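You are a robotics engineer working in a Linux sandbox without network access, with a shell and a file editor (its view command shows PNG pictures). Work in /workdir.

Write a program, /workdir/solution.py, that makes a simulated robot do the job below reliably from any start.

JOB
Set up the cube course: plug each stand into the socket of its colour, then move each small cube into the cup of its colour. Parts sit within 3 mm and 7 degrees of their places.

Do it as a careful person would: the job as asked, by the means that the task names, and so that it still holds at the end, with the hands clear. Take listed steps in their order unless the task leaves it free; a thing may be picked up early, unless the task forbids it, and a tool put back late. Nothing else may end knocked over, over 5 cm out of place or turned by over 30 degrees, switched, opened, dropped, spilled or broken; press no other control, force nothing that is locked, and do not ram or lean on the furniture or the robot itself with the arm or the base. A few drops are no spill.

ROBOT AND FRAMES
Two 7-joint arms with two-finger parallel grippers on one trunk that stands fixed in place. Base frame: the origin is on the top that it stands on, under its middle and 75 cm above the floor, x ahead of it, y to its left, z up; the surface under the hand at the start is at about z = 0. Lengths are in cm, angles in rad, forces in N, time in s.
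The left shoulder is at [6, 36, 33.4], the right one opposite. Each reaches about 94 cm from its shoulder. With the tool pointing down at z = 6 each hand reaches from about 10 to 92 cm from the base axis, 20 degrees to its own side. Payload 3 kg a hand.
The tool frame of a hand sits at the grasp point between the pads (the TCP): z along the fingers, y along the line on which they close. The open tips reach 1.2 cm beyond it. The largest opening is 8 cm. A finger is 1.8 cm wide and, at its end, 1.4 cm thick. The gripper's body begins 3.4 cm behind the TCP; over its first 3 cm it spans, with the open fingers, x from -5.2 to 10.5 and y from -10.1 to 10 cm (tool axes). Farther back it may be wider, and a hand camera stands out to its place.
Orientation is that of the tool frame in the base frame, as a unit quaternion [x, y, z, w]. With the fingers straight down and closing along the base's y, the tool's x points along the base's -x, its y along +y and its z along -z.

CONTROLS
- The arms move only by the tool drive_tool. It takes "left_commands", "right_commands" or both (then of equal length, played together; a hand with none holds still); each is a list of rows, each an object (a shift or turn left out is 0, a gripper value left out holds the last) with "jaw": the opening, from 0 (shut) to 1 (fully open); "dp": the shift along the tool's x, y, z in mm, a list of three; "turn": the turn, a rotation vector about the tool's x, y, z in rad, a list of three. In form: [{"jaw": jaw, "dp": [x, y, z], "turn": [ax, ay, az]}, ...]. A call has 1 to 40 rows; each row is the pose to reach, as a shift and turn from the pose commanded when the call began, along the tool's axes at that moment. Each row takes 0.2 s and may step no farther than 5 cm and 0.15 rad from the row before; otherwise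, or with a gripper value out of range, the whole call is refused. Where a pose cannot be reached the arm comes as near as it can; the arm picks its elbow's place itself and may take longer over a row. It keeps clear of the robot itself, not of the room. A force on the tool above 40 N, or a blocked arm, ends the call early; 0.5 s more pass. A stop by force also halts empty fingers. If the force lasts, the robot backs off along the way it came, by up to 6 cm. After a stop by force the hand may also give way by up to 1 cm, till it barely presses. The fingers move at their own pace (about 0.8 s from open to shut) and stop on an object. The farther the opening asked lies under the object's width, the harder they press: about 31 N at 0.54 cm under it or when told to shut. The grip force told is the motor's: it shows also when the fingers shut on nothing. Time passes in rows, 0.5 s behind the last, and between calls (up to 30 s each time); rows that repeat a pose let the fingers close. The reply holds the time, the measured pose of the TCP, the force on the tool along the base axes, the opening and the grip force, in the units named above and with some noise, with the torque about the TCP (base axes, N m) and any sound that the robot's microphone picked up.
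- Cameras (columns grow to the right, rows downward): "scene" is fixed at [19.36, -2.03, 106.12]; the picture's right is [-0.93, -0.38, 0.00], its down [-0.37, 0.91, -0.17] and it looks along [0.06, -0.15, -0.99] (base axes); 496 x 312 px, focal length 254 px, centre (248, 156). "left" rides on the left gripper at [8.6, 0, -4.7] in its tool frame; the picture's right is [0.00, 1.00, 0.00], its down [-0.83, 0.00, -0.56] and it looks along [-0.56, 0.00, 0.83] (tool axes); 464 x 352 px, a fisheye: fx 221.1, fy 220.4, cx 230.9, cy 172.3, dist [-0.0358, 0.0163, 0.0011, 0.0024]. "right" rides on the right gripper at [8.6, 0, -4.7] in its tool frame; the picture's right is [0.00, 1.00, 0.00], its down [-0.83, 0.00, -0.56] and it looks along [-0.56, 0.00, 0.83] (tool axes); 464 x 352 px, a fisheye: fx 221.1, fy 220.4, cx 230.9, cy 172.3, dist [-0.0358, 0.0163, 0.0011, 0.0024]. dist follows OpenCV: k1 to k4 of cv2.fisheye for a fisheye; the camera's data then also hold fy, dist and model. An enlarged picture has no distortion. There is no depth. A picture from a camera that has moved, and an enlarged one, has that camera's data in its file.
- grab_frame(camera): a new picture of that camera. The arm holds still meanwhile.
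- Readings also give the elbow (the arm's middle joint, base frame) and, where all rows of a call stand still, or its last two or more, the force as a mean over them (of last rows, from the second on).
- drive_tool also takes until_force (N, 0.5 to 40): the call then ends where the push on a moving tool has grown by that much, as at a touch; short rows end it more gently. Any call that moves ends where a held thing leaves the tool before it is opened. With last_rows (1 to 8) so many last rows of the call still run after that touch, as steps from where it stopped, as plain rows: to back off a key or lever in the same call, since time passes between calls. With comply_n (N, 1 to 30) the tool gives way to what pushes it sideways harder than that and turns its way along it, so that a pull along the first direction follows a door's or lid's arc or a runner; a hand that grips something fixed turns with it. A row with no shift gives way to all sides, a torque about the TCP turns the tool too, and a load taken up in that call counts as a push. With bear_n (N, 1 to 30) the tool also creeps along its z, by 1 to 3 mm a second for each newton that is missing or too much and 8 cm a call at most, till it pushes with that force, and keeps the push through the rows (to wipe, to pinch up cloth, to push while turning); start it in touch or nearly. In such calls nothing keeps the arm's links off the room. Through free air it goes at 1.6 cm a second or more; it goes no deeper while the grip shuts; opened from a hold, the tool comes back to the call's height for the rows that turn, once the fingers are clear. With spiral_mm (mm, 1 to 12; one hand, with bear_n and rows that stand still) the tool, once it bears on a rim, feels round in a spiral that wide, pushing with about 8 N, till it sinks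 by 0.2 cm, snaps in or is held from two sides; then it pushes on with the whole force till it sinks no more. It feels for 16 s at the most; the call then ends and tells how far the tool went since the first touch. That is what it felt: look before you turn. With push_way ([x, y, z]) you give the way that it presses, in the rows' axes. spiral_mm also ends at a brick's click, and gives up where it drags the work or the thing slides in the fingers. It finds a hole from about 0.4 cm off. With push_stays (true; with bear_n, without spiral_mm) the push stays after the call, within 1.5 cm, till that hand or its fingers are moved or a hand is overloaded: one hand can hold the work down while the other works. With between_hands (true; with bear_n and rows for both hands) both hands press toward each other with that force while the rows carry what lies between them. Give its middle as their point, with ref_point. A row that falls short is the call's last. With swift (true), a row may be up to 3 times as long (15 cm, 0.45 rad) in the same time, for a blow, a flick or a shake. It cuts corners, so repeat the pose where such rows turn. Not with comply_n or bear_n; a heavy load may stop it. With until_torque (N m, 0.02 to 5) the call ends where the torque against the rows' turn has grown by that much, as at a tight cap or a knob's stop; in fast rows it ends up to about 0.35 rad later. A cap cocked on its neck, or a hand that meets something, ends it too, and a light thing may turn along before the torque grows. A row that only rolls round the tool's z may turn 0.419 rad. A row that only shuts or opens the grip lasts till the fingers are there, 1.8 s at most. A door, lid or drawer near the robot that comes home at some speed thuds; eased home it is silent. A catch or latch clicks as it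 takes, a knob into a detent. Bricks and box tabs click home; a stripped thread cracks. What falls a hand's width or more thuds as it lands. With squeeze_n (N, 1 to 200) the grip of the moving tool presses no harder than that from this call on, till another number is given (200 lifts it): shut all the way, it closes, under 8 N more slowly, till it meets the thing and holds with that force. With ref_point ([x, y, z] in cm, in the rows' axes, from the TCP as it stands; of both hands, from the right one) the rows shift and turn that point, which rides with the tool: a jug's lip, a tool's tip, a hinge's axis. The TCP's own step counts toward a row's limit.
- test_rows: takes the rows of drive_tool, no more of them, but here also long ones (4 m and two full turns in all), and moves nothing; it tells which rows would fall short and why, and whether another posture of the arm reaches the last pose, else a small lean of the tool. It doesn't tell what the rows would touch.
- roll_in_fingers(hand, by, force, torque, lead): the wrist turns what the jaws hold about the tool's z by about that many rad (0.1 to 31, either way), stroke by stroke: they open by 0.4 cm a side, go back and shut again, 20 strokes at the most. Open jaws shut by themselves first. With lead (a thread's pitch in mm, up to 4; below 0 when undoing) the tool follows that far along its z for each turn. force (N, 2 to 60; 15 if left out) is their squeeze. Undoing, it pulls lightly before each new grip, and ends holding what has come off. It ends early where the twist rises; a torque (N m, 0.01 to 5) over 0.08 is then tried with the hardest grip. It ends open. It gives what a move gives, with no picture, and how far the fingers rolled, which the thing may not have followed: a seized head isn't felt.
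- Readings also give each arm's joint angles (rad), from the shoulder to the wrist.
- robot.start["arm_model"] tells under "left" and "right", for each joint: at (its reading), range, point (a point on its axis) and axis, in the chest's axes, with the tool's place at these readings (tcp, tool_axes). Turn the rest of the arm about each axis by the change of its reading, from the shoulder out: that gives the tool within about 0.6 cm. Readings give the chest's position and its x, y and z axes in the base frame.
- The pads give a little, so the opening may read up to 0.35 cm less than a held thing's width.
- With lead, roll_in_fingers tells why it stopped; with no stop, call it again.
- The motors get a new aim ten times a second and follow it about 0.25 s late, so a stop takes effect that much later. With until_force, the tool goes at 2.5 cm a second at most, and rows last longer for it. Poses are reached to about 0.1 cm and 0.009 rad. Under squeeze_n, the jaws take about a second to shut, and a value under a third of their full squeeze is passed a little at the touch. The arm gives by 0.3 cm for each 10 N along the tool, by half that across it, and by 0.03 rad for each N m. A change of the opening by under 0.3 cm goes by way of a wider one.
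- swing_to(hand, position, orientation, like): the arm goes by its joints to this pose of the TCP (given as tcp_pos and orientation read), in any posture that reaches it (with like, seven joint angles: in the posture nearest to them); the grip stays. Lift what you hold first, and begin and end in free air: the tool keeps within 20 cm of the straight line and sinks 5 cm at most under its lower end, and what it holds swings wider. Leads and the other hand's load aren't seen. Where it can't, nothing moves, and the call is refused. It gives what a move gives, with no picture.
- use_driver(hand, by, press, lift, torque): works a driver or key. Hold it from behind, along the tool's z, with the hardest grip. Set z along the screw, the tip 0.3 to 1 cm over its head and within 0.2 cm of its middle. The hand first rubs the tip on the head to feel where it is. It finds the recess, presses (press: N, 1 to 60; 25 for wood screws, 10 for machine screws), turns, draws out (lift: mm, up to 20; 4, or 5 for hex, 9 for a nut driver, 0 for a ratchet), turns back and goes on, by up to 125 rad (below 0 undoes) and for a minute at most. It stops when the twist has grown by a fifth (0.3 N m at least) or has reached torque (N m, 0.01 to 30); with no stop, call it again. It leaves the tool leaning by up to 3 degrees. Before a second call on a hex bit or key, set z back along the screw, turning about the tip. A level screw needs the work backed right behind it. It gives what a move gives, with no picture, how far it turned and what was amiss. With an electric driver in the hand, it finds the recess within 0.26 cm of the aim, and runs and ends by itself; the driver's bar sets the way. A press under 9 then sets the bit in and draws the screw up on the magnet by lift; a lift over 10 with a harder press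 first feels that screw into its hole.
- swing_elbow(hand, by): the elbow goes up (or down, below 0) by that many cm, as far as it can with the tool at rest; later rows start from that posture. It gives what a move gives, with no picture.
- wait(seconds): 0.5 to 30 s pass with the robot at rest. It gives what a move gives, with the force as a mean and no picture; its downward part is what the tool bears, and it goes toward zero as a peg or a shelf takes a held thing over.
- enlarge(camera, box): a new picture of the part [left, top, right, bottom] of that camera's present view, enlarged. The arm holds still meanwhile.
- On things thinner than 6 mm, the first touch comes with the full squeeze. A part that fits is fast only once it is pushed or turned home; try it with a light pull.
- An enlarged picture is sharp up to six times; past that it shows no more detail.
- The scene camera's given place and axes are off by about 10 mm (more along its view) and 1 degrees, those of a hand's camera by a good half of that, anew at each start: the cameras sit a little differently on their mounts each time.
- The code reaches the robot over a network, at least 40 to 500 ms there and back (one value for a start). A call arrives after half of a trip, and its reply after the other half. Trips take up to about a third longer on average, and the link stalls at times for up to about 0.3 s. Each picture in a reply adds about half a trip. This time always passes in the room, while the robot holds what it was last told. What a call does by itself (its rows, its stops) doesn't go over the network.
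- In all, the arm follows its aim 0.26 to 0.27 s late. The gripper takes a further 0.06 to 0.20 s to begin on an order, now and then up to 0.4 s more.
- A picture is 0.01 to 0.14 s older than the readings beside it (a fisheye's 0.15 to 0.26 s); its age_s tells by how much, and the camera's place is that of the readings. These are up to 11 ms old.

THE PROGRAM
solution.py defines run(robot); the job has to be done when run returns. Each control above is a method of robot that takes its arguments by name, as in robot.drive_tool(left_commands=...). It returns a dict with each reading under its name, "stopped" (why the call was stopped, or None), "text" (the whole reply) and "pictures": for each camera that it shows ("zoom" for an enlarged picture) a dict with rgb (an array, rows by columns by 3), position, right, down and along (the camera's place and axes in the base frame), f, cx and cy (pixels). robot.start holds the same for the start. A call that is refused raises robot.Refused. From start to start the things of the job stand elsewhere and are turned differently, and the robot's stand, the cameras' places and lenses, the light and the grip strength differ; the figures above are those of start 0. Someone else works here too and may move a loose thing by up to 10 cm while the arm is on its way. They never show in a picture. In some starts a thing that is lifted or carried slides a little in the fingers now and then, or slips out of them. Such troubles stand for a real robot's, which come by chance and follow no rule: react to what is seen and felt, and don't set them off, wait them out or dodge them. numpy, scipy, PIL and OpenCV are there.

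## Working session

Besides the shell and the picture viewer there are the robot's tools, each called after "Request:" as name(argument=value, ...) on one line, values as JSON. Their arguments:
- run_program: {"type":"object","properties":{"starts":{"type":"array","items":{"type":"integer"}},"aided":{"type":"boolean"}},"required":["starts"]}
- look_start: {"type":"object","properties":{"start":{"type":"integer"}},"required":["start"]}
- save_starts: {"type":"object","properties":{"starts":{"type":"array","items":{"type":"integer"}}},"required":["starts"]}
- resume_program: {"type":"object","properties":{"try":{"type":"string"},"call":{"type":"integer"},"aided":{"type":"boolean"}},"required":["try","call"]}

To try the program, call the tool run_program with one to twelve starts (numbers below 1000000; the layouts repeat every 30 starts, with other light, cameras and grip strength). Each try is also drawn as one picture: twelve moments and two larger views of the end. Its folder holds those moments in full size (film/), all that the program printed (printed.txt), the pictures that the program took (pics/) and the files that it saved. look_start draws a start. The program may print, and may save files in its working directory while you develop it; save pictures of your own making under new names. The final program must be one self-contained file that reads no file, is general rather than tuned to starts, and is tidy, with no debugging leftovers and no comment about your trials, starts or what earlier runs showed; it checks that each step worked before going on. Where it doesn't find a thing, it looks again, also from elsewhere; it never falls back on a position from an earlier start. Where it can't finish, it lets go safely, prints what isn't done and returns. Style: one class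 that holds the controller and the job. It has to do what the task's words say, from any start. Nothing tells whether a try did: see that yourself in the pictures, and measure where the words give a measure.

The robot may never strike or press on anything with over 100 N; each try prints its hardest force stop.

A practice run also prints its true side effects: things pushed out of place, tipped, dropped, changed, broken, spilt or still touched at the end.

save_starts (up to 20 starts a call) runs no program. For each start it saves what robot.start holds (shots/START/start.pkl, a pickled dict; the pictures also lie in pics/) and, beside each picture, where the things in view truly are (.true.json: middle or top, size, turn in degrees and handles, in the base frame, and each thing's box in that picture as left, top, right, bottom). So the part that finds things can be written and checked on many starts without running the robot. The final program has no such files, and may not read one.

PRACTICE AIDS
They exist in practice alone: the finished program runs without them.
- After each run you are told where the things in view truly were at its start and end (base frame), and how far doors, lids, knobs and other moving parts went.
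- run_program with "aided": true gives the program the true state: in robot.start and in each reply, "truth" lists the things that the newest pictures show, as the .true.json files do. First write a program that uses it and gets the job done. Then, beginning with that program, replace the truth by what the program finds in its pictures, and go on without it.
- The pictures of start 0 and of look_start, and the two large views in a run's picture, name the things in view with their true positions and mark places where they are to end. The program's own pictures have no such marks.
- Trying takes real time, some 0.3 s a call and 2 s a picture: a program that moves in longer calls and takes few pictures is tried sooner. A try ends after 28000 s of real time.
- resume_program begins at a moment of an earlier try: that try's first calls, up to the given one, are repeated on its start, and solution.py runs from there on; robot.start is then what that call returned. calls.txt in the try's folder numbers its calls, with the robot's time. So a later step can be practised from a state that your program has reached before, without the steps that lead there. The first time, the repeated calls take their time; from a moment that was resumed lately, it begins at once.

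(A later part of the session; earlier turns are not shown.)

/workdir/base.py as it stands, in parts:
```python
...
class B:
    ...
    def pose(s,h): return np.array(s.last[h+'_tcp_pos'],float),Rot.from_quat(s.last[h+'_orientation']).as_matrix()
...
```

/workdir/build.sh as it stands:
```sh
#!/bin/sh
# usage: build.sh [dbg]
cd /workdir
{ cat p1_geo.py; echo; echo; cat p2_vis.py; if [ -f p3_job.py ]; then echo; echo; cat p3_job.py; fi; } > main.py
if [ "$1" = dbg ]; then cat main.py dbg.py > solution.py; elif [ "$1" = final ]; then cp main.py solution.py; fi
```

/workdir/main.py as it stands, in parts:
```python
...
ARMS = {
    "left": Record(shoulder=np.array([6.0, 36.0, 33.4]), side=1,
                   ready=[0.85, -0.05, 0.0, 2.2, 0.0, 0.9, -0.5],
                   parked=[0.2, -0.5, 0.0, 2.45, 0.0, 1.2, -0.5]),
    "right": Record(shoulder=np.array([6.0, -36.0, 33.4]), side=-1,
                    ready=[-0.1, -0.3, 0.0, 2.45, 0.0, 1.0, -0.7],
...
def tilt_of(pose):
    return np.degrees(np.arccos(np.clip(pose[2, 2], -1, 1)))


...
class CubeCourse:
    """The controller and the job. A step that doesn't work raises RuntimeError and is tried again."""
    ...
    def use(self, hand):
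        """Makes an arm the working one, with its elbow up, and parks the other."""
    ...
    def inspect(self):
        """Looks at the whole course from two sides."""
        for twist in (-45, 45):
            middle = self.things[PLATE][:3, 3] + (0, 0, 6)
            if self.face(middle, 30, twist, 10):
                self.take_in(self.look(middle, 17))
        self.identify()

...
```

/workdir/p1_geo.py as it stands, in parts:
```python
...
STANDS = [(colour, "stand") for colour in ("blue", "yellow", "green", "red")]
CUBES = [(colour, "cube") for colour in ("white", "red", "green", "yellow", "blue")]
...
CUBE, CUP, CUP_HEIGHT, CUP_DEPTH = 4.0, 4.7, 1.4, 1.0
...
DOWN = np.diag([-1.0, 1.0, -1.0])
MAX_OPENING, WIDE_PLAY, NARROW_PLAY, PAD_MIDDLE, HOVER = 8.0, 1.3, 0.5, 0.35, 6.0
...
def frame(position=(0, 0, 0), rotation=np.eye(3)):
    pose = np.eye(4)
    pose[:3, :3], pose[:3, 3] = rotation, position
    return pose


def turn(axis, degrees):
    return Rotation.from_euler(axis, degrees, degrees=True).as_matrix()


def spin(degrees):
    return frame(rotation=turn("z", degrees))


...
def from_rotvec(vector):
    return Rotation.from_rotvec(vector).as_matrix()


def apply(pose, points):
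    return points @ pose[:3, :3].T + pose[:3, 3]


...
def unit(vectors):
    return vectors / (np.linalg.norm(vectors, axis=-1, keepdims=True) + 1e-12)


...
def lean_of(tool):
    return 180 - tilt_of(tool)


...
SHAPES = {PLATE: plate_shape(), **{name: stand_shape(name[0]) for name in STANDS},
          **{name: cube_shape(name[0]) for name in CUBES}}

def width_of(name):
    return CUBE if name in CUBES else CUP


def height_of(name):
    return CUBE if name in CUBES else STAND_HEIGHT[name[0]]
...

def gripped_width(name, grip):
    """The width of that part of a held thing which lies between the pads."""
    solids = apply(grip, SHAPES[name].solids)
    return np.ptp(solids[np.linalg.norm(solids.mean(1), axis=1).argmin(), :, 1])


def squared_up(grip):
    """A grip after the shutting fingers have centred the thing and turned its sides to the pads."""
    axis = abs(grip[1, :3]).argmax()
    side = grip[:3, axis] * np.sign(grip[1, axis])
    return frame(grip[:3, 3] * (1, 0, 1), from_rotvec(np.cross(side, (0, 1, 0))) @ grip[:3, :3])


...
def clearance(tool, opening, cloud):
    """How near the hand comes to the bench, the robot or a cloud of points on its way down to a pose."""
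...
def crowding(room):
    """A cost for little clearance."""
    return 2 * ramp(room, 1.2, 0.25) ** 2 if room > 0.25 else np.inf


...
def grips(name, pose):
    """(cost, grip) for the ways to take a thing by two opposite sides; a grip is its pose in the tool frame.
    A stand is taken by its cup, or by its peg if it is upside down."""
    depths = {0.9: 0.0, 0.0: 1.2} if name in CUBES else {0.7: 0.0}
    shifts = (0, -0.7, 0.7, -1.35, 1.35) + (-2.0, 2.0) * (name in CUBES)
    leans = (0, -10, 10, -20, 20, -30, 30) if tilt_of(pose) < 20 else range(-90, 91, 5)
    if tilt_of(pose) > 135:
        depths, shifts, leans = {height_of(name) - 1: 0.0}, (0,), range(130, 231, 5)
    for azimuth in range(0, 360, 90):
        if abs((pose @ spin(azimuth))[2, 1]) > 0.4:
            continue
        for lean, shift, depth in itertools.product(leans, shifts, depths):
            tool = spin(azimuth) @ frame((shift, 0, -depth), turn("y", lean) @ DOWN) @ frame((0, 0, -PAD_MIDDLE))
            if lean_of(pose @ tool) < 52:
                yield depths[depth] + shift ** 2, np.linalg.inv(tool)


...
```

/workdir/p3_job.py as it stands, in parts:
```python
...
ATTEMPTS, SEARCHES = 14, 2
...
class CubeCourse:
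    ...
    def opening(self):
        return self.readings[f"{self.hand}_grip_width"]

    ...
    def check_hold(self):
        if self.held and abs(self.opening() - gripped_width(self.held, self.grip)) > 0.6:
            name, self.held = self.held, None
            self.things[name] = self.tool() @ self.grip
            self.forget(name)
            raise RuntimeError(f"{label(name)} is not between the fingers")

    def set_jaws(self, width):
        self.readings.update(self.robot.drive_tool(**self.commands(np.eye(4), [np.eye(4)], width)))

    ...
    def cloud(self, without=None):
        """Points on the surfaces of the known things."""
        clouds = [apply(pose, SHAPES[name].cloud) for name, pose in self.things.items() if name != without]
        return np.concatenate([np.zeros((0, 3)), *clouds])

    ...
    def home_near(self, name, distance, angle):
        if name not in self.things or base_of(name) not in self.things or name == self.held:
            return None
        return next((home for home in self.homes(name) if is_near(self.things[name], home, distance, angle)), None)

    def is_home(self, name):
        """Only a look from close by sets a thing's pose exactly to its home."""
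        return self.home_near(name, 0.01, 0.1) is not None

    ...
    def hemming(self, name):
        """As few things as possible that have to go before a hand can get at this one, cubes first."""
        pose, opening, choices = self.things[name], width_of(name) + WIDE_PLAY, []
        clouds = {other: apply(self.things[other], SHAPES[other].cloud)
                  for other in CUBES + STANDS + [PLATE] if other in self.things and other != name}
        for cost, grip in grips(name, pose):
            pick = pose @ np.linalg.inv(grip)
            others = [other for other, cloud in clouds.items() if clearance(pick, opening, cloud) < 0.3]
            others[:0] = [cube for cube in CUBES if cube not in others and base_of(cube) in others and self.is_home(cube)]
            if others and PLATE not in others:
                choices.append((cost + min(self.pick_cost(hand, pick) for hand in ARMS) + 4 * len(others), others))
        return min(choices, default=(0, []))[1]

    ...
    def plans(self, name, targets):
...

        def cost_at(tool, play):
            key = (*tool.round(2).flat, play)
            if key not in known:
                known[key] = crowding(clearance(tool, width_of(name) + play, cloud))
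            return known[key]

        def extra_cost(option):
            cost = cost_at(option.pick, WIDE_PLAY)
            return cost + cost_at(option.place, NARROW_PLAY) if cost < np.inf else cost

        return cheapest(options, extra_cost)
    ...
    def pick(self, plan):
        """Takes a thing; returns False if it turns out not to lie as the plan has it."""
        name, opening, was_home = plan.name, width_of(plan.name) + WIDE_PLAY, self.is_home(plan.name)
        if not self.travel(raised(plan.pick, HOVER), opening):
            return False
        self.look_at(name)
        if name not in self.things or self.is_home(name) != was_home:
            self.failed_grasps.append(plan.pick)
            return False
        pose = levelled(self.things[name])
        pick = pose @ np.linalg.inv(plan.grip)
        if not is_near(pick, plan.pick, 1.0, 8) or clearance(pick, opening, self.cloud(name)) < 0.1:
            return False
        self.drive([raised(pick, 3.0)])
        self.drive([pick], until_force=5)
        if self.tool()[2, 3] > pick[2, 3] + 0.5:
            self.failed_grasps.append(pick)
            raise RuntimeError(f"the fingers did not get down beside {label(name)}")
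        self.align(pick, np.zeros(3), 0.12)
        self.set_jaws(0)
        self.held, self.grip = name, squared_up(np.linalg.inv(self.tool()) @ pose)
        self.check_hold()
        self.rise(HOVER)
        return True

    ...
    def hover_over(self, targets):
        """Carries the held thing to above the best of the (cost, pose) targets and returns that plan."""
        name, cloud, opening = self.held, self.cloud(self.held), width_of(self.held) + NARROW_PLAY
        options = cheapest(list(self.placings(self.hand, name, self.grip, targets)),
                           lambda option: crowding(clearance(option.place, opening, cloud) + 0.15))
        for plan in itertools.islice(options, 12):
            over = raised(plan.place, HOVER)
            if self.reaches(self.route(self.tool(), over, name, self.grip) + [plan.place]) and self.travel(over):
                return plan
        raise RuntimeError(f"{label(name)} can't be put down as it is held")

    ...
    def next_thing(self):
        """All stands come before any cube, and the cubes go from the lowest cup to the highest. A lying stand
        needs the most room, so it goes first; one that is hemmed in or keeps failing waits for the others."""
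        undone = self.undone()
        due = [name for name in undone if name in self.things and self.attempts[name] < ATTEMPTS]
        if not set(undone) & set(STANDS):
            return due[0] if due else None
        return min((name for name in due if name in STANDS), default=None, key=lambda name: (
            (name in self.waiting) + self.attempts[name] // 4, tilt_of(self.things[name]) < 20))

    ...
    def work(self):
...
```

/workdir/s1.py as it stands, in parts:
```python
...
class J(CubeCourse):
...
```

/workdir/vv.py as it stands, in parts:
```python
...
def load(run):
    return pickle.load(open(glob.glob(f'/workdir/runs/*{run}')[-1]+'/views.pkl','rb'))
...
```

View /workdir/v/s.png

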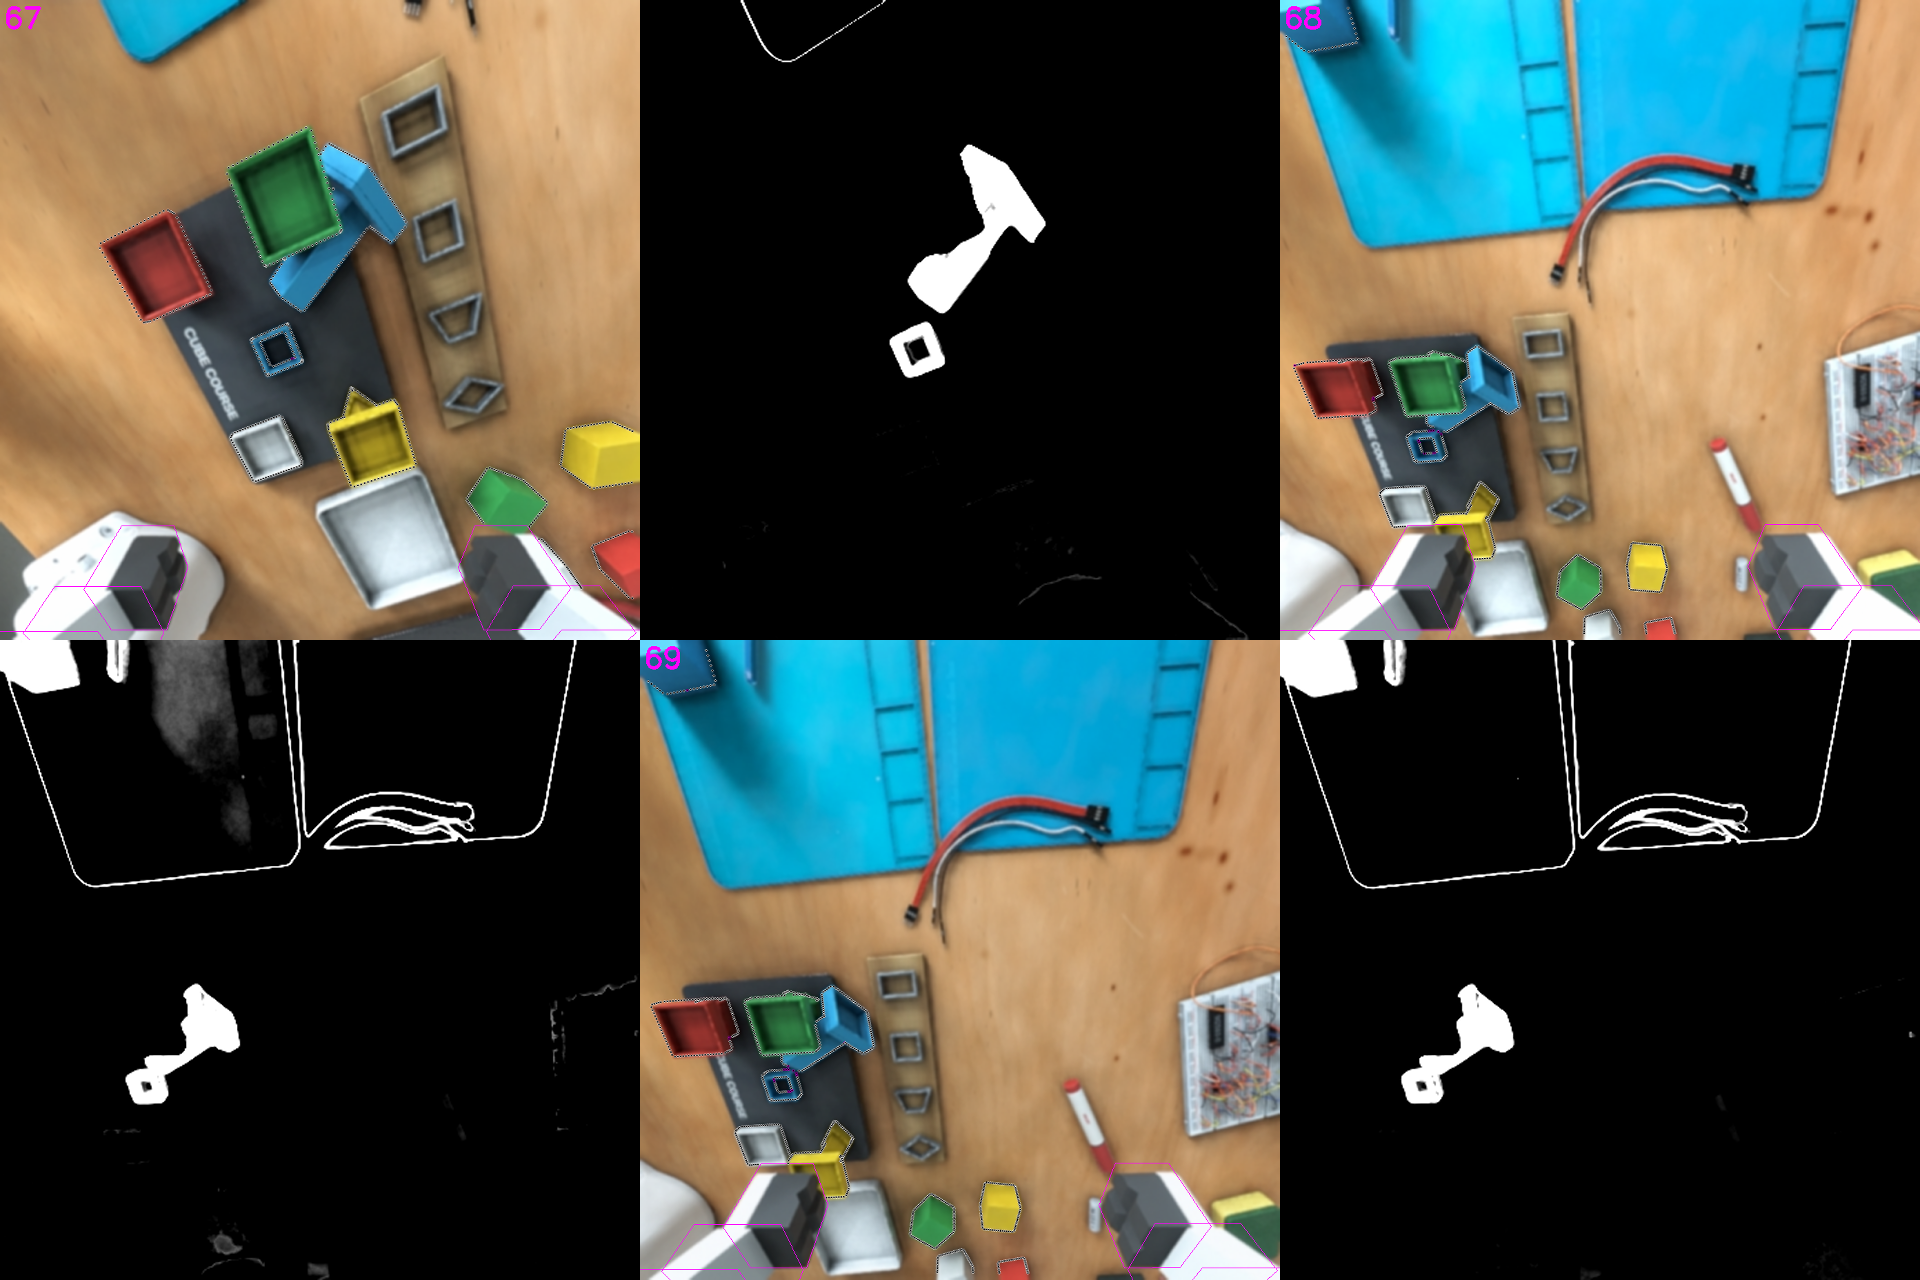

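```bash
cd /workdir && grep -n "width_of\|squared_up\|gripped_width" p*.py s1.py setup_test.py dbg.py && python - <<'PY'
def edit(fn,pairs):
    s=open(fn).read()
    for a,b in pairs:
        assert s.count(a)==1,(a,s.count(a)); s=s.replace(a,b)
    open(fn,'w').write(s)
edit('p1_geo.py',[
('''def width_of(name):
    return CUBE if name in CUBES else CUP


''',''),
('''def gripped_width(name, grip):''','''def width_of(name, grip):
    """The whole width of a thing along the line on which the fingers close."""
    return np.ptp(apply(grip, SHAPES[name].solids)[..., 1])


def gripped_width(name, grip):'''),
('''def squared_up(grip):
    """A grip after the shutting fingers have centred the thing and turned its sides to the pads."""
    axis = abs(grip[1, :3]).argmax()
    side = grip[:3, axis] * np.sign(grip[1, axis])
    return frame(grip[:3, 3] * (1, 0, 1), from_rotvec(np.cross(side, (0, 1, 0))) @ grip[:3, :3])
''','''def squared_up(name, grip, opening):
    """A grip after the fingers, in shutting to an opening, have centred the thing and turned its sides to the pads."""
    axis = abs(grip[1, :3]).argmax()
    side = grip[:3, axis] * np.sign(grip[1, axis])
    whole_turn = unit(np.cross(side, (0, 1, 0))) * np.arccos(min(side[1], 1))
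    stages = [frame(grip[:3, 3] * (1, 0, 1), from_rotvec(share * whole_turn) @ grip[:3, :3])
              for share in np.linspace(1, 0, 9)]
    return next((stage for stage in stages if gripped_width(name, stage) > opening - 0.15), stages[-1])
'''),
('''    A stand is taken by its cup, or by its peg if it is upside down."""''','''    A stand is taken by its cup, by its peg if it is upside down, or across its corners if it lies askew."""'''),
('''    for azimuth in range(0, 360, 90):
        if abs((pose @ spin(azimuth))[2, 1]) > 0.4:
            continue
        for lean, shift, depth in itertools.product(leans, shifts, depths):
            tool = spin(azimuth) @ frame((shift, 0, -depth), turn("y", lean) @ DOWN) @ frame((0, 0, -PAD_MIDDLE))
            if lean_of(pose @ tool) < 52:
                yield depths[depth] + shift ** 2, np.linalg.inv(tool)
''','''    azimuths = {azimuth: 0.0 for azimuth in range(0, 360, 90) if abs((pose @ spin(azimuth))[2, 1]) < 0.4}
    if abs(pose[2, :2]).min() > 0.2:
        level = np.degrees(np.arctan2(pose[2, 1], pose[2, 0]))
        azimuths.update({level: 8.0, level + 180: 8.0})
    for azimuth, lean, shift, depth in itertools.product(azimuths, leans, shifts, depths):
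        tool = spin(azimuth) @ frame((shift, 0, -depth), turn("y", lean) @ DOWN) @ frame((0, 0, -PAD_MIDDLE))
        if lean_of(pose @ tool) < 52:
            yield azimuths[azimuth] + depths[depth] + shift ** 2, np.linalg.inv(tool)
'''),
])
edit('p3_job.py',[
('''        pose, opening, choices = self.things[name], width_of(name) + WIDE_PLAY, []
''','''        pose, choices = self.things[name], []
'''),
('''            pick = pose @ np.linalg.inv(grip)
            others = [''','''            pick, opening = pose @ np.linalg.inv(grip), width_of(name, grip) + WIDE_PLAY
            others = ['''),
('''        def cost_at(tool, play):
            key = (*tool.round(2).flat, play)
            if key not in known:
                known[key] = crowding(clearance(tool, width_of(name) + play, cloud))
            return known[key]

        def extra_cost(option):
            cost = cost_at(option.pick, WIDE_PLAY)
            return cost + cost_at(option.place, NARROW_PLAY) if cost < np.inf else cost
''','''        def cost_at(tool, opening):
            key = tuple(np.append(tool, opening).round(2))
            if key not in known:
                known[key] = crowding(clearance(tool, opening, cloud))
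            return known[key]

        def extra_cost(option):
            width = width_of(name, option.grip)
            cost = cost_at(option.pick, width + WIDE_PLAY)
            return cost + cost_at(option.place, width + NARROW_PLAY) if cost < np.inf else cost
'''),
('''        name, opening, was_home = plan.name, width_of(plan.name) + WIDE_PLAY, self.is_home(plan.name)
''','''        name, opening = plan.name, width_of(plan.name, plan.grip) + WIDE_PLAY
        was_home = self.is_home(name)
'''),
("squared_up(np.linalg.inv(self.tool()) @ pose)","squared_up(name, np.linalg.inv(self.tool()) @ pose, self.opening())"),
("width_of(self.held) + NARROW_PLAY","self.opening() + NARROW_PLAY"),
('''        name, self.held = self.held, None
        roomy = clearance(self.tool(), width_of(name) + WIDE_PLAY, self.cloud(name)) > 0.3
        self.set_jaws(width_of(name) + (WIDE_PLAY if roomy else NARROW_PLAY))
''','''        name, width, self.held = self.held, width_of(self.held, self.grip), None
        roomy = clearance(self.tool(), width + WIDE_PLAY, self.cloud(name)) > 0.3
        self.set_jaws(width + (WIDE_PLAY if roomy else NARROW_PLAY))
'''),
("self.attempts[name] // 4","2 * self.attempts[name] // ATTEMPTS"),
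])
PY
sed -i 's/self.opening() + NARROW_PLAY/width_of(self.held, self.grip) + NARROW_PLAY/' p3_job.py; ./build.sh dbg; export OMP_NUM_THREADS=1
cat > s3.py <<'PY'
from s1 import *
V=pickle.load(open('runs/019_start105/views.pkl','rb'))
j=J(dict(V[-1]['after'])); t=time.time()
for n in STANDS:
    h=j.home_near(n,0.7,7)
    if h is not None: j.things[n]=h
print(j.hemming(('blue','stand')))
j.work(); print(j.trace,time.time()-t)
PY
python s3.py
```

```text
p1_geo.py:229:def width_of(name):
p1_geo.py:297:def gripped_width(name, grip):
p1_geo.py:303:def squared_up(grip):
p3_job.py:68:        if self.held and abs(self.opening() - gripped_width(self.held, self.grip)) > 0.6:
p3_job.py:362:        pose, opening, choices = self.things[name], width_of(name) + WIDE_PLAY, []
p3_job.py:396:                known[key] = crowding(clearance(tool, width_of(name) + play, cloud))
p3_job.py:439:        name, opening, was_home = plan.name, width_of(plan.name) + WIDE_PLAY, self.is_home(plan.name)
p3_job.py:457:        self.held, self.grip = name, squared_up(np.linalg.inv(self.tool()) @ pose)
p3_job.py:481:        name, cloud, opening = self.held, self.cloud(self.held), width_of(self.held) + NARROW_PLAY
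p3_job.py:531:        roomy = clearance(self.tool(), width_of(name) + WIDE_PLAY, self.cloud(name)) > 0.3
p3_job.py:532:        self.set_jaws(width_of(name) + (WIDE_PLAY if roomy else NARROW_PLAY))
[('green', 'stand')]
['gs~l0', 'bs~l0', 'gs', 'bs', 'wc~r0', 'wc', 'rc', 'gc', 'yc', 'bc'] 27.38245701789856
```

```bash
cd /workdir && python - <<'PY'
import pickle,numpy as np
s=pickle.load(open('shots/0/start.pkl','rb'))
open('resume_shim.py','w').write('''

# ======== DEV: resume shim ========
_run0 = run
class _Shim:
    def __init__(s, r):
        s.r, s.Refused = r, r.Refused
        st = dict(r.start); pics = {h: r.grab_frame(camera=h)['pictures'][h] for h in ARMS}
        st.update(r.wait(seconds=0.5)); st['pictures'] = pics; st.setdefault('arm_model', %r); s.start = st
    def __getattr__(s, k): return getattr(s.r, k)
def run(robot): _run0(_Shim(robot))
''' % s['arm_model'])
PY
cat main.py dbg.py resume_shim.py > solution.py; sed -n '305,318p' runs/019_start105/calls.txt | cut -c1-150
```

```text
305 609.5 s drive_tool
306 611.5 s drive_tool
307 613.3 s drive_tool
308 613.7 s test_rows
309 616.1 s drive_tool
310 617.9 s drive_tool
311 619.4 s drive_tool
312 619.9 s test_rows
313 627.1 s drive_tool
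314 627.5 s enlarge
315 629.0 s test_rows
316 632.1 s drive_tool
317 632.5 s enlarge
318 633.5 s test_rows
```

Request:
resume_program(try="019_start105", call=313)

```text
start 105: the program ran to its end; ended at 739 s after 67 calls; force stops 0; side effects: none; picture: runs/020_start105/film.png
truly, at the start (base frame, cm): small cube middle [45.7, -48.6, 2.0], turned 20.0 degrees; cube stand middle [33.5, -2.2, 2.4], turned -7.0 degrees; small cube middle [54.3, -50.9, 2.0], turned -167.0 degrees; cube stand middle [42.7, -14.3, 4.8], turned -89.0 degrees; small blue cube middle [30.1, 15.8, 2.2], turned 94.0 degrees; cube stand middle [42.8, -20.7, 3.6], turned -179.0 degrees; small cube middle [43.3, -38.2, 2.0], turned -132.0 degrees; cube stand middle [42.8, -27.1, 4.2], turned 1.0 degrees; small cube middle [52.1, -36.3, 2.0], turned 79.0 degrees; link wire middle [75.2, -9.9, 1.7]; marker pen middle [63.0, -26.0, 0.9], turned -65.0 degrees; four-way jumper socket middle [60.7, 4.5, 0.3], turned -10.0 degrees; jumper pin middle [47.3, -3.9, 0.1], turned -86.0 degrees; white jumper wire middle [52.1, 2.9, 0.3]; black jumper wire middle [52.3, 3.0, 0.3]; jumper pin middle [46.6, -2.4, 0.1], turned -101.0 degrees
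truly, at the end (base frame, cm): small cube middle [45.7, -48.6, 2.0], turned 20.0 degrees; cube stand middle [24.6, -9.9, 3.6], turned -90.0 degrees; small cube middle [54.3, -50.9, 2.0], turned -167.0 degrees; cube stand middle [29.4, -20.5, 4.0], turned 167.0 degrees; small blue cube middle [30.1, 15.8, 2.2], turned 94.0 degrees; cube stand middle [33.4, -9.9, 4.2], turned -90.0 degrees; small cube middle [43.3, -38.2, 2.0], turned -132.0 degrees; cube stand middle [33.4, -25.1, 4.8], turned -90.0 degrees; small cube middle [52.1, -36.3, 2.0], turned 79.0 degrees; four-way jumper plug middle [44.5, -2.0, 0.1], turned -121.0 degrees; jumper pin middle [46.6, -2.4, 0.1], turned -101.0 degrees; jumper pin middle [47.3, -3.9, 0.1], turned -86.0 degrees; white jumper wire middle [52.1, 2.9, 0.3]; stand holder middle [42.7, -17.5, 0.7], turned -89.0 degrees; spare ribbon cable middle [51.5, 3.8, 0.3]; black jumper wire middle [52.3, 3.0, 0.3]
truly, parts that move: parts scale tare button slides from 0 (shut) to 2 (open) mm: -0 at the start, -0 to -0 on the way, -0 at the end; test key slides from 0 (shut) to 2 (open) mm: -0 at the start, -0 to -0 on the way, -0 at the end
Setback: the course plate was not found.
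Setback: the course plate was not found.
Setback: the course plate was not found.
Not done: the blue stand is not in its place.
Not done: the yellow stand is not in its place.
Not done: the green stand is not in its place.
Not done: the red stand is not in its place.
Not done: the white cube is not in its place.
Not done: the red cube is not in its place.
Not done: the green cube is not in its place.
Not done: the yellow cube is not in its place.
Not done: the blue cube is not in its place.
t 738 real 929 cpu 14 views 18 attempts [0, 0, 0, 0, 0, 0, 0, 0, 0]
```

```bash
cd /workdir && cat > mkresume.py <<'PY'
# usage: python mkresume.py RUN  -> solution.py that resumes with the calibration of that run
import pickle,sys,glob,numpy as np
from main import *
V=pickle.load(open(glob.glob(f'runs/*{sys.argv[1]}')[-1]+'/views.pkl','rb'))
mounts={d['hand']:(np.linalg.inv(d['nominal'])@d['pose']).tolist() for d in V}
cams={d['hand']:(np.linalg.inv(d['tool'])@d['nominal']).tolist() for d in V}
things={k:v.tolist() for k,v in V[int(sys.argv[2])]['after'].items()}
open('solution.py','w').write(open('main.py').read()+open('dbg.py').read()+open('resume_shim.py').read()+f'''
def _survey(self):
    self.mounts = {{k: np.array(v) for k, v in {mounts}.items()}}
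    self.cameras = {{k: np.array(v) for k, v in {cams}.items()}}
    self.things = {{k: np.array(v) for k, v in {things}.items()}}
    self.use('left'); self.inspect()
CubeCourse.survey = _survey
''')
PY
python mkresume.py 019_start105 67; tail -5 solution.py | cut -c1-200
```

```text
    self.mounts = {k: np.array(v) for k, v in {'left': [[0.9999988345337947, 0.000993781062385681, 0.0011590212477560768, -0.3420442895816507], [-0.0009986014214980082, 0.9999908241831111, 0.004165854
    self.cameras = {k: np.array(v) for k, v in {'left': [[-0.0012687716655612495, -0.8271243886783067, -0.5620174693654977, 8.540000000000001], [0.9999984729462167, -0.0017248658636697264, 0.000280967
    self.things = {k: np.array(v) for k, v in {('course', 'plate'): [[0.9999988618168449, -0.0015087627430001305, 0.0, 29.02042475877748], [0.0015087627430001305, 0.9999988618168449, 0.0, -17.49759567
    self.use('left'); self.inspect()
CubeCourse.survey = _survey
```

Request:
resume_program(try="019_start105", call=313)

```text
start 105: the program ran to its end; ended at 1084 s after 239 calls; force stops 0; side effects: none; picture: runs/021_start105/film.png
truly, at the start (base frame, cm): small cube middle [45.7, -48.6, 2.0], turned 20.0 degrees; cube stand middle [33.5, -2.2, 2.4], turned -7.0 degrees; small cube middle [54.3, -50.9, 2.0], turned -167.0 degrees; cube stand middle [42.7, -14.3, 4.8], turned -89.0 degrees; small blue cube middle [30.1, 15.8, 2.2], turned 94.0 degrees; cube stand middle [42.8, -20.7, 3.6], turned -179.0 degrees; small cube middle [43.3, -38.2, 2.0], turned -132.0 degrees; cube stand middle [42.8, -27.1, 4.2], turned 1.0 degrees; small cube middle [52.1, -36.3, 2.0], turned 79.0 degrees; link wire middle [75.2, -9.9, 1.7]; marker pen middle [63.0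, -26.0, 0.9], turned -65.0 degrees; four-way jumper socket middle [60.7, 4.5, 0.3], turned -10.0 degrees; jumper pin middle [47.3, -3.9, 0.1], turned -86.0 degrees; white jumper wire middle [52.1, 2.9, 0.3]; black jumper wire middle [52.3, 3.0, 0.3]; jumper pin middle [46.6, -2.4, 0.1], turned -101.0 degrees
truly, at the end (base frame, cm): small cube middle [24.6, -25.0, 3.4], turned 0.0 degrees; cube stand middle [24.6, -9.9, 3.6], turned -90.0 degrees; small cube middle [24.5, -9.9, 7.0], turned -90.0 degrees; cube stand middle [29.0, -17.5, 5.4], turned -90.0 degrees; small blue cube middle [29.0, -17.6, 10.6], turned 90.0 degrees; cube stand middle [33.4, -9.9, 4.2], turned -90.0 degrees; small cube middle [33.5, -9.8, 8.2], turned -90.0 degrees; cube stand middle [33.4, -25.2, 4.8], turned -90.0 degrees; small cube middle [33.4, -25.1, 9.4], turned 0.0 degrees; four-way jumper plug middle [44.5, -2.0, 0.1], turned -121.0 degrees; jumper pin middle [46.6, -2.4, 0.1], turned -101.0 degrees; jumper pin middle [47.3, -3.9, 0.1], turned -86.0 degrees; white jumper wire middle [52.1, 2.9, 0.3]; stand holder middle [42.7, -17.5, 0.7], turned -89.0 degrees; spare ribbon cable middle [51.5, 3.8, 0.3]; black jumper wire middle [52.3, 3.0, 0.3]
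truly, parts that move: parts scale tare button slides from 0 (shut) to 2 (open) mm: -0 at the start, -0 to -0 on the way, -0 at the end
t 1084 real 761 cpu 41 views 41 attempts [3, 1, 0, 0, 2, 1, 1, 1, 1]
```

```bash
cd /workdir; grep -v "test:" runs/021_start105/log.txt | cut -c1-210 | grep -E '^ *(>move|>pick|!!|>put|>dig|>release|locate|grip|.*SOUND|track.*(LOST|MOVED)|>recover|<lower F)' | head -50
```

```text
 track bs LOST [ 38.55 -10.25   3.57] y65.4 t85.3 moved [0. 0. 0.] 0.0 score 0.00/0.86 
 locate bs [0, 1] ev 0.42 [ 29.1  -24.68   4.2 ] y-77.0 t89.3 0.9s
>move bs
 >put_aside bs
>move bs
 >put_aside bs
 >dig_out bs
  >put_aside ys
   >pick plan(left c0.4 drop0.00 grip[ 0.   -0.   -0.35] pick [ 33.43 -25.09   8.11] y-179.9 t0.0 place [ 54.5  -13.25   6.81] y-89.9 t0.0)
    grip [ 0.03  0.02 -0.3 ] change [-0.05  0.02  0.01] [-0.02 -0.33 -0.69] score 0.99/0.82 [ 0.61 -0.61] | base [ 0.05  0.03 -0.  ] 0.09 score 0.87/0.12
    >release [ 54.5  -13.25   7.16] y90.1 t0.0
  >put_aside bs
   >pick plan(left c15.8 drop0.00 grip[ 1.35 -0.    1.05] pick [ 28.64 -24.12   5.75] y90.9 t38.1 place [38.75  4.86  7.86] y-89.9 t55.0)
    grip [ 1.36 -0.    1.31] change [-0.1  -0.    0.17] [-0.25  0.15  0.43] score 0.92/0.83  | base [0. 0. 0.] 0.00 score 0.00/0.00
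    >release [38.75  6.5   8.36] y90.1 t0.0
>move ys
 >pick plan(left c0.4 drop0.00 grip[-0.    0.   -0.35] pick [ 54.48 -13.11   6.97] y-90.6 t0.3 place [ 33.43 -25.09   8.11] y-179.9 t0.0)
  grip [-0.12  0.01 -0.32] change [-0.01  0.01  0.09] [ 0.35 -0.27  0.06] score 0.95/0.85 [ 0.55 -0.55] | base [-0.05 -0.01  0.  ] 0.15 score 0.79/0.63
  >release [ 33.36 -25.11   8.47] y179.9 t0.0
>move bs
 >pick plan(left c0.0 drop0.00 grip[ 0.   -0.   -0.35] pick [38.81  6.49  8.19] y-90.2 t0.2 place [ 29.02 -17.5    9.31] y-89.9 t0.0)
  grip [ 0.    0.01 -0.3 ] change [-0.03  0.01  0.03] [-0.28 -0.12 -0.09] score 0.91/0.79  | base [-0.02  0.01  0.  ] 0.06 score 0.92/0.36
  >release [ 29.   -17.49   9.67] y90.0 t0.0
>move wc
 >put_aside wc
  >pick plan(right c1.5 drop0.00 grip[-0.    0.   -0.55] pick [ 45.77 -48.67   3.59] y18.4 t0.2 place [ 55.   -12.25   3.44] y90.1 t0.0)
   grip [-0.01  0.04  0.07] change [-0.03  0.04  0.55] [ 0.16  0.63 -0.23] score 0.99/0.82  | base [0. 0. 0.] 0.00 score 0.00/0.00
   grip [-0.01  0.05  0.07] change [0.   0.   0.01] [ 0.09  0.02 -0.05] score 0.99/0.82  | base [0. 0. 0.] 0.00 score 0.00/0.00
   >release [ 55.   -12.25   3.99] y90.1 t0.0
>move wc
 >pick plan(left c2.3 drop0.00 grip[ 0.7  -0.   -0.55] pick [ 55.3  -12.93   3.42] y-89.8 t0.4 place [ 23.93 -25.11   4.91] y-179.9 t0.0)
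  grip [ 0.72  0.01 -0.59] change [0.03 0.01 0.01] [0.06 0.17 0.  ] score 0.99/0.76  | base [-0.05  0.    0.  ] 0.24 score 0.77/0.23
  >release [ 24.55 -25.08   5.47] y-0.2 t0.0
>move rc
 >pick plan(right c2.6 drop0.00 grip[ 0.16  0.   -0.54] pick [ 54.47 -50.91   3.52] y10.5 t10.0 place [24.61 -9.84  8.51] y90.1 t10.0)
  grip [ 0.14  0.03 -0.61] change [ 0.    0.03 -0.08] [0.12 0.59 0.1 ] score 0.96/0.78  | base [-0.02 -0.11 -0.  ] 0.30 score 0.92/0.51
  >release [ 24.59 -10.01   9.06] y89.8 t0.0
>move gc
 >pick plan(right c0.0 drop0.00 grip[-0.    0.   -0.55] pick [ 43.4  -38.26   3.45] y48.0 t0.1 place [33.41 -9.89  9.71] y90.1 t0.0)
  grip [-0.08  0.04 -0.73] change [ 0.03  0.04 -0.05] [ 0.19  0.23 -0.  ] score 0.98/0.80  | base [ 0.03 -0.11 -0.  ] 0.15 score 0.98/0.59
  >release [ 33.44 -10.01  10.26] y89.9 t0.0
>move yc
 >pick plan(right c2.1 drop0.00 grip[ 0.16  0.   -0.54] pick [ 52.14 -36.22   3.51] y79.1 t10.0 place [ 33.49 -25.09  10.91] y0.1 t10.0)
  grip [ 0.2   0.05 -0.58] change [ 0.01  0.05 -0.03] [ 0.02  0.44 -0.01] score 0.98/0.77  | base [-0.14 -0.02 -0.01] 0.03 score 0.97/0.59
  >release [ 33.29 -25.11  11.46] y0.1 t0.0
>move bc
 >pick plan(left c2.2 drop0.00 grip[ 0.    0.   -0.55] pick [30.04 15.77  3.94] y-86.1 t0.1 place [ 29.02 -17.5   12.11] y-89.9 t0.0)
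  grip [-0.07  0.   -0.58] change [-0.04  0.    0.04] [-0.25  0.48 -0.15] score 0.99/0.76  | base [-0.04  0.02  0.  ] 0.03 score 0.92/0.52
  >release [ 28.98 -17.48  12.67] y0.1 t0.0
```

View /workdir/runs/021_start105/film.png

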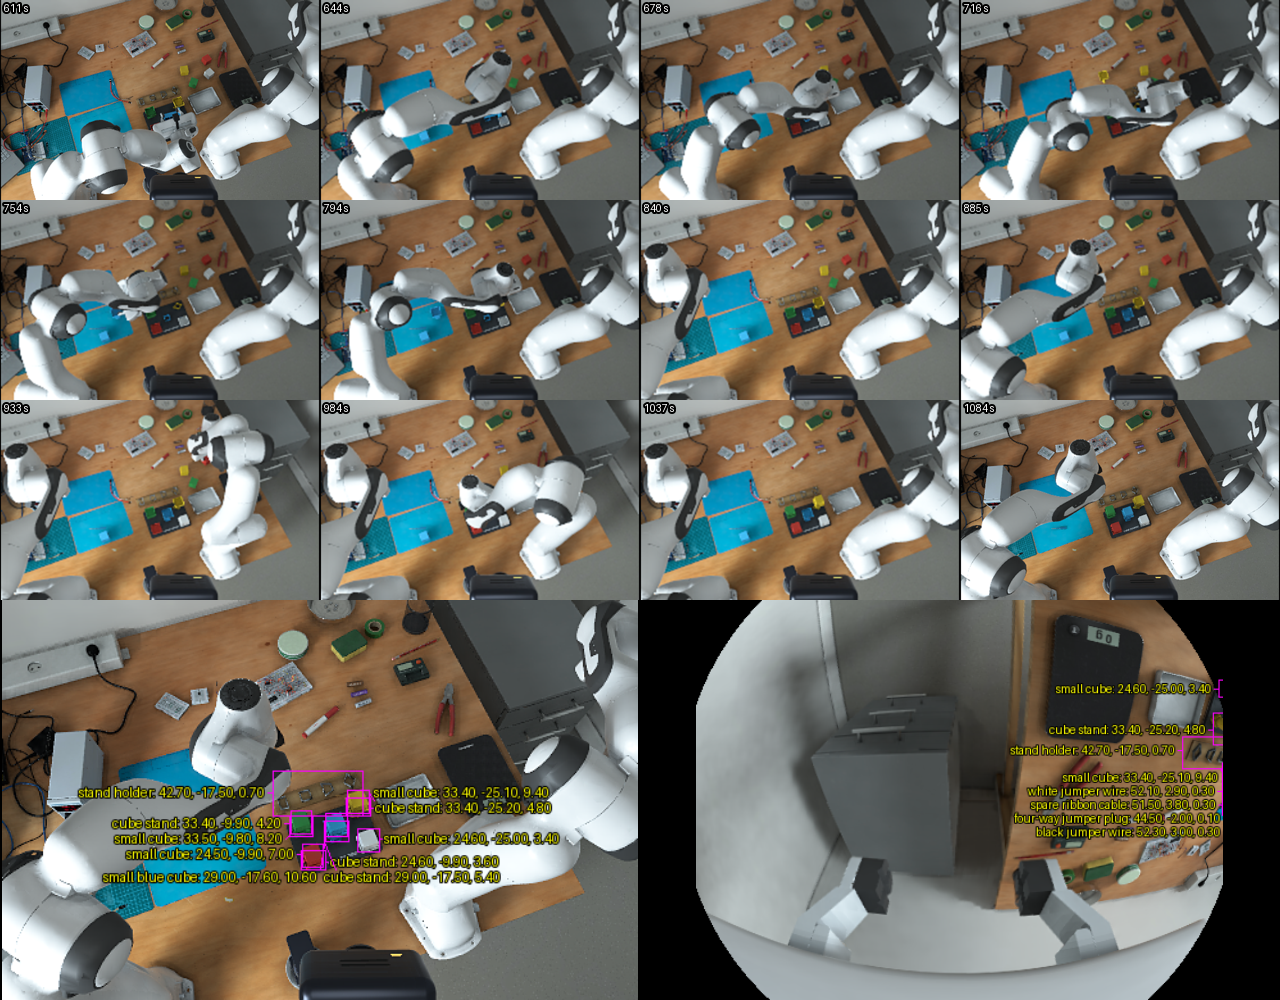

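```bash
cd /workdir && cat > corner_test.py <<'PY'


# ======== DEV: prefer grips across the corners of upright stands; stop after the stands ========
_grips = grips
def grips(name, pose):
    for cost, grip in _grips(name, pose):
        yield cost + 12, grip
    if name in STANDS and tilt_of(pose) < 20:
        base = {'blue': 37, 'yellow': 45, 'green': 30, 'red': 20}[name[0]]
        for az, lean in itertools.product(range(base, 360, 90), (0, -15, 15)):
            yield 0, np.linalg.inv(spin(az) @ frame((0, 0, -0.7), turn('y', lean) @ DOWN) @ frame((0, 0, -PAD_MIDDLE)))
_next = CubeCourse.next_thing
CubeCourse.next_thing = lambda self: (lambda n: n if n in STANDS else None)(_next(self))
PY
cat main.py dbg.py corner_test.py > solution.py
```

```text
(no output)
```

Request:
run_program(starts=[1,44])

```text
start 1: the program ran to its end; ended at 233 s after 131 calls; force stops 0; side effects: none; picture: runs/022_start1/film.png
truly, at the start (base frame, cm): small cube middle [48.9, -42.8, 2.0], turned 135.0 degrees; cube stand middle [41.7, -22.4, 3.0], turned 152.0 degrees; small cube middle [40.1, -53.9, 2.0], turned 119.0 degrees; cube stand middle [33.1, -12.3, 4.2], turned 7.0 degrees; small blue cube middle [25.3, 3.2, 2.2], turned -125.0 degrees; cube stand middle [40.3, -32.2, 3.6], turned -178.0 degrees; small cube middle [52.0, -22.9, 2.0], turned -51.0 degrees; cube stand middle [40.5, -38.6, 4.2], turned 2.0 degrees; small cube middle [47.6, -57.3, 2.0], turned 103.0 degrees; four-way jumper socket middle [55.7, -5.5, 0.3], turned -10.0 degrees; spare ribbon cable middle [46.5, -6.2, 0.3]; white jumper wire middle [47.1, -7.1, 0.3]; black jumper wire middle [47.3, -7.0, 0.3]; cube tray middle [27.0, -50.0, 1.0], turned -86.0 degrees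; far silicone mat middle [52.8, 7.4, 0.2], turned -91.0 degrees; four-way jumper plug middle [39.5, -12.0, 0.1], turned -121.0 degrees
truly, at the end (base frame, cm): small cube middle [48.9, -42.8, 2.0], turned 135.0 degrees; cube stand middle [19.6, -19.9, 3.6], turned -90.0 degrees; small cube middle [40.1, -53.9, 2.0], turned 119.0 degrees; cube stand middle [24.1, -27.5, 5.4], turned -1.0 degrees; small blue cube middle [25.3, 3.2, 2.2], turned -125.0 degrees; cube stand middle [28.4, -19.8, 4.2], turned -88.0 degrees; small cube middle [52.0, -22.9, 2.0], turned -51.0 degrees; cube stand middle [28.5, -35.0, 4.8], turned -90.0 degrees; small cube middle [47.6, -57.3, 2.0], turned 103.0 degrees; spare ribbon cable middle [46.5, -6.2, 0.3]; white jumper wire middle [47.1, -7.1, 0.3]; black jumper wire middle [47.3, -7.0, 0.3]; four-way jumper plug middle [39.5, -12.0, 0.1], turned -121.0 degrees; four-way jumper socket middle [55.7, -5.5, 0.3], turned -10.0 degrees; near silicone mat middle [31.8, 6.3, 0.2], turned -88.0 degrees; mini screwdriver middle [31.0, 8.1, 0.6], turned -106.0 degrees
truly, parts that move: parts scale tare button slides from 0 (shut) to 2 (open) mm: -0 at the start, -0 to -0 on the way, -0 at the end; coarse current knob turns from 0 (shut) to 270 (open) degrees: 27 at the start, 27 to 27 on the way, 27 at the end; coarse voltage knob turns from 0 (shut) to 270 (open) degrees: 40.5 at the start, 40.5 to 40.5 on the way, 40.5 at the end; fine current knob turns from 0 (shut) to 270 (open) degrees: 185 at the start, 185 to 185 on the way, 185 at the end
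Not done: the white cube is not in its place.
Not done: the red cube is not in its place.
Not done: the green cube is not in its place.
Not done: the yellow cube is not in its place.
Not done: the blue cube is not in its place.
t 233 real 365 cpu 28 views 27 attempts [1, 1, 1, 1, 0, 0, 0, 0, 0]

start 44: the program ran to its end; ended at 245 s after 169 calls; force stops 0; side effects: none; picture: runs/022_start44/film.png
truly, at the start (base frame, cm): small cube middle [56.9, -48.3, 2.0], turned -79.0 degrees; cube stand middle [36.1, -6.5, 2.4], turned 3.0 degrees; small cube middle [46.2, -4.7, 2.0], turned 162.0 degrees; cube stand middle [37.9, -16.5, 4.8], turned -90.0 degrees; small blue cube middle [36.2, 4.2, 2.3], turned -64.0 degrees; cube stand middle [37.8, -22.9, 3.6], turned 180.0 degrees; small cube middle [41.2, -45.2, 2.0], turned -38.0 degrees; cube stand middle [37.8, -29.3, 4.2], turned 0.0 degrees; small cube middle [49.4, -42.3, 2.0], turned -62.0 degrees; pliers middle [49.7, -62.7, 0.8], turned -30.0 degrees; link wire middle [70.2, -9.9, 1.7]; parts scale middle [27.5, -61.5, 0.9], turned -90.0 degrees; four-way jumper socket middle [55.7, 4.5, 0.3], turned -10.0 degrees; cube tray middle [27.0, -40.0, 1.0], turned -86.0 degrees; double breadboard middle [73.2, -18.4, 1.5], turned -75.0 degrees; penlight cell middle [60.1, -40.0, 0.7], turned -85.0 degrees
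truly, at the end (base frame, cm): small cube middle [56.9, -48.3, 2.0], turned -79.0 degrees; cube stand middle [19.6, -9.9, 3.6], turned 90.0 degrees; small cube middle [46.2, -4.7, 2.0], turned 162.0 degrees; cube stand middle [24.0, -17.5, 5.4], turned 179.0 degrees; small blue cube middle [36.2, 4.2, 2.3], turned -64.0 degrees; cube stand middle [28.4, -9.9, 4.2], turned -90.0 degrees; small cube middle [41.2, -45.2, 2.0], turned -38.0 degrees; cube stand middle [28.4, -25.1, 4.8], turned 90.0 degrees; small cube middle [49.4, -42.3, 2.0], turned -62.0 degrees; jumper pin middle [42.3, -3.9, 0.1], turned -86.0 degrees; jumper pin middle [41.6, -2.4, 0.1], turned -101.0 degrees; four-way jumper plug middle [39.5, -2.0, 0.1], turned -121.0 degrees; white jumper wire middle [47.1, 2.9, 0.3]; black jumper wire middle [47.3, 3.0, 0.3]; spare ribbon cable middle [46.5, 3.8, 0.3]; stand holder middle [36.6, -19.8, 0.7], turned -82.0 degrees
truly, parts that move: parts scale tare button slides from 0 (shut) to 2 (open) mm: -0 at the start, -0 to -0 on the way, -0 at the end; fine current knob turns from 0 (shut) to 270 (open) degrees: 185 at the start, 185 to 185 on the way, 185 at the end; test key slides from 0 (shut) to 2 (open) mm: -0 at the start, -0 to -0 on the way, -0 at the end
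Not done: the white cube is not in its place.
Not done: the red cube is not in its place.
Not done: the green cube is not in its place.
Not done: the yellow cube is not in its place.
Not done: the blue cube is not in its place.
t 245 real 412 cpu 27 views 33 attempts [1, 1, 1, 1, 0, 0, 0, 0, 0]
```

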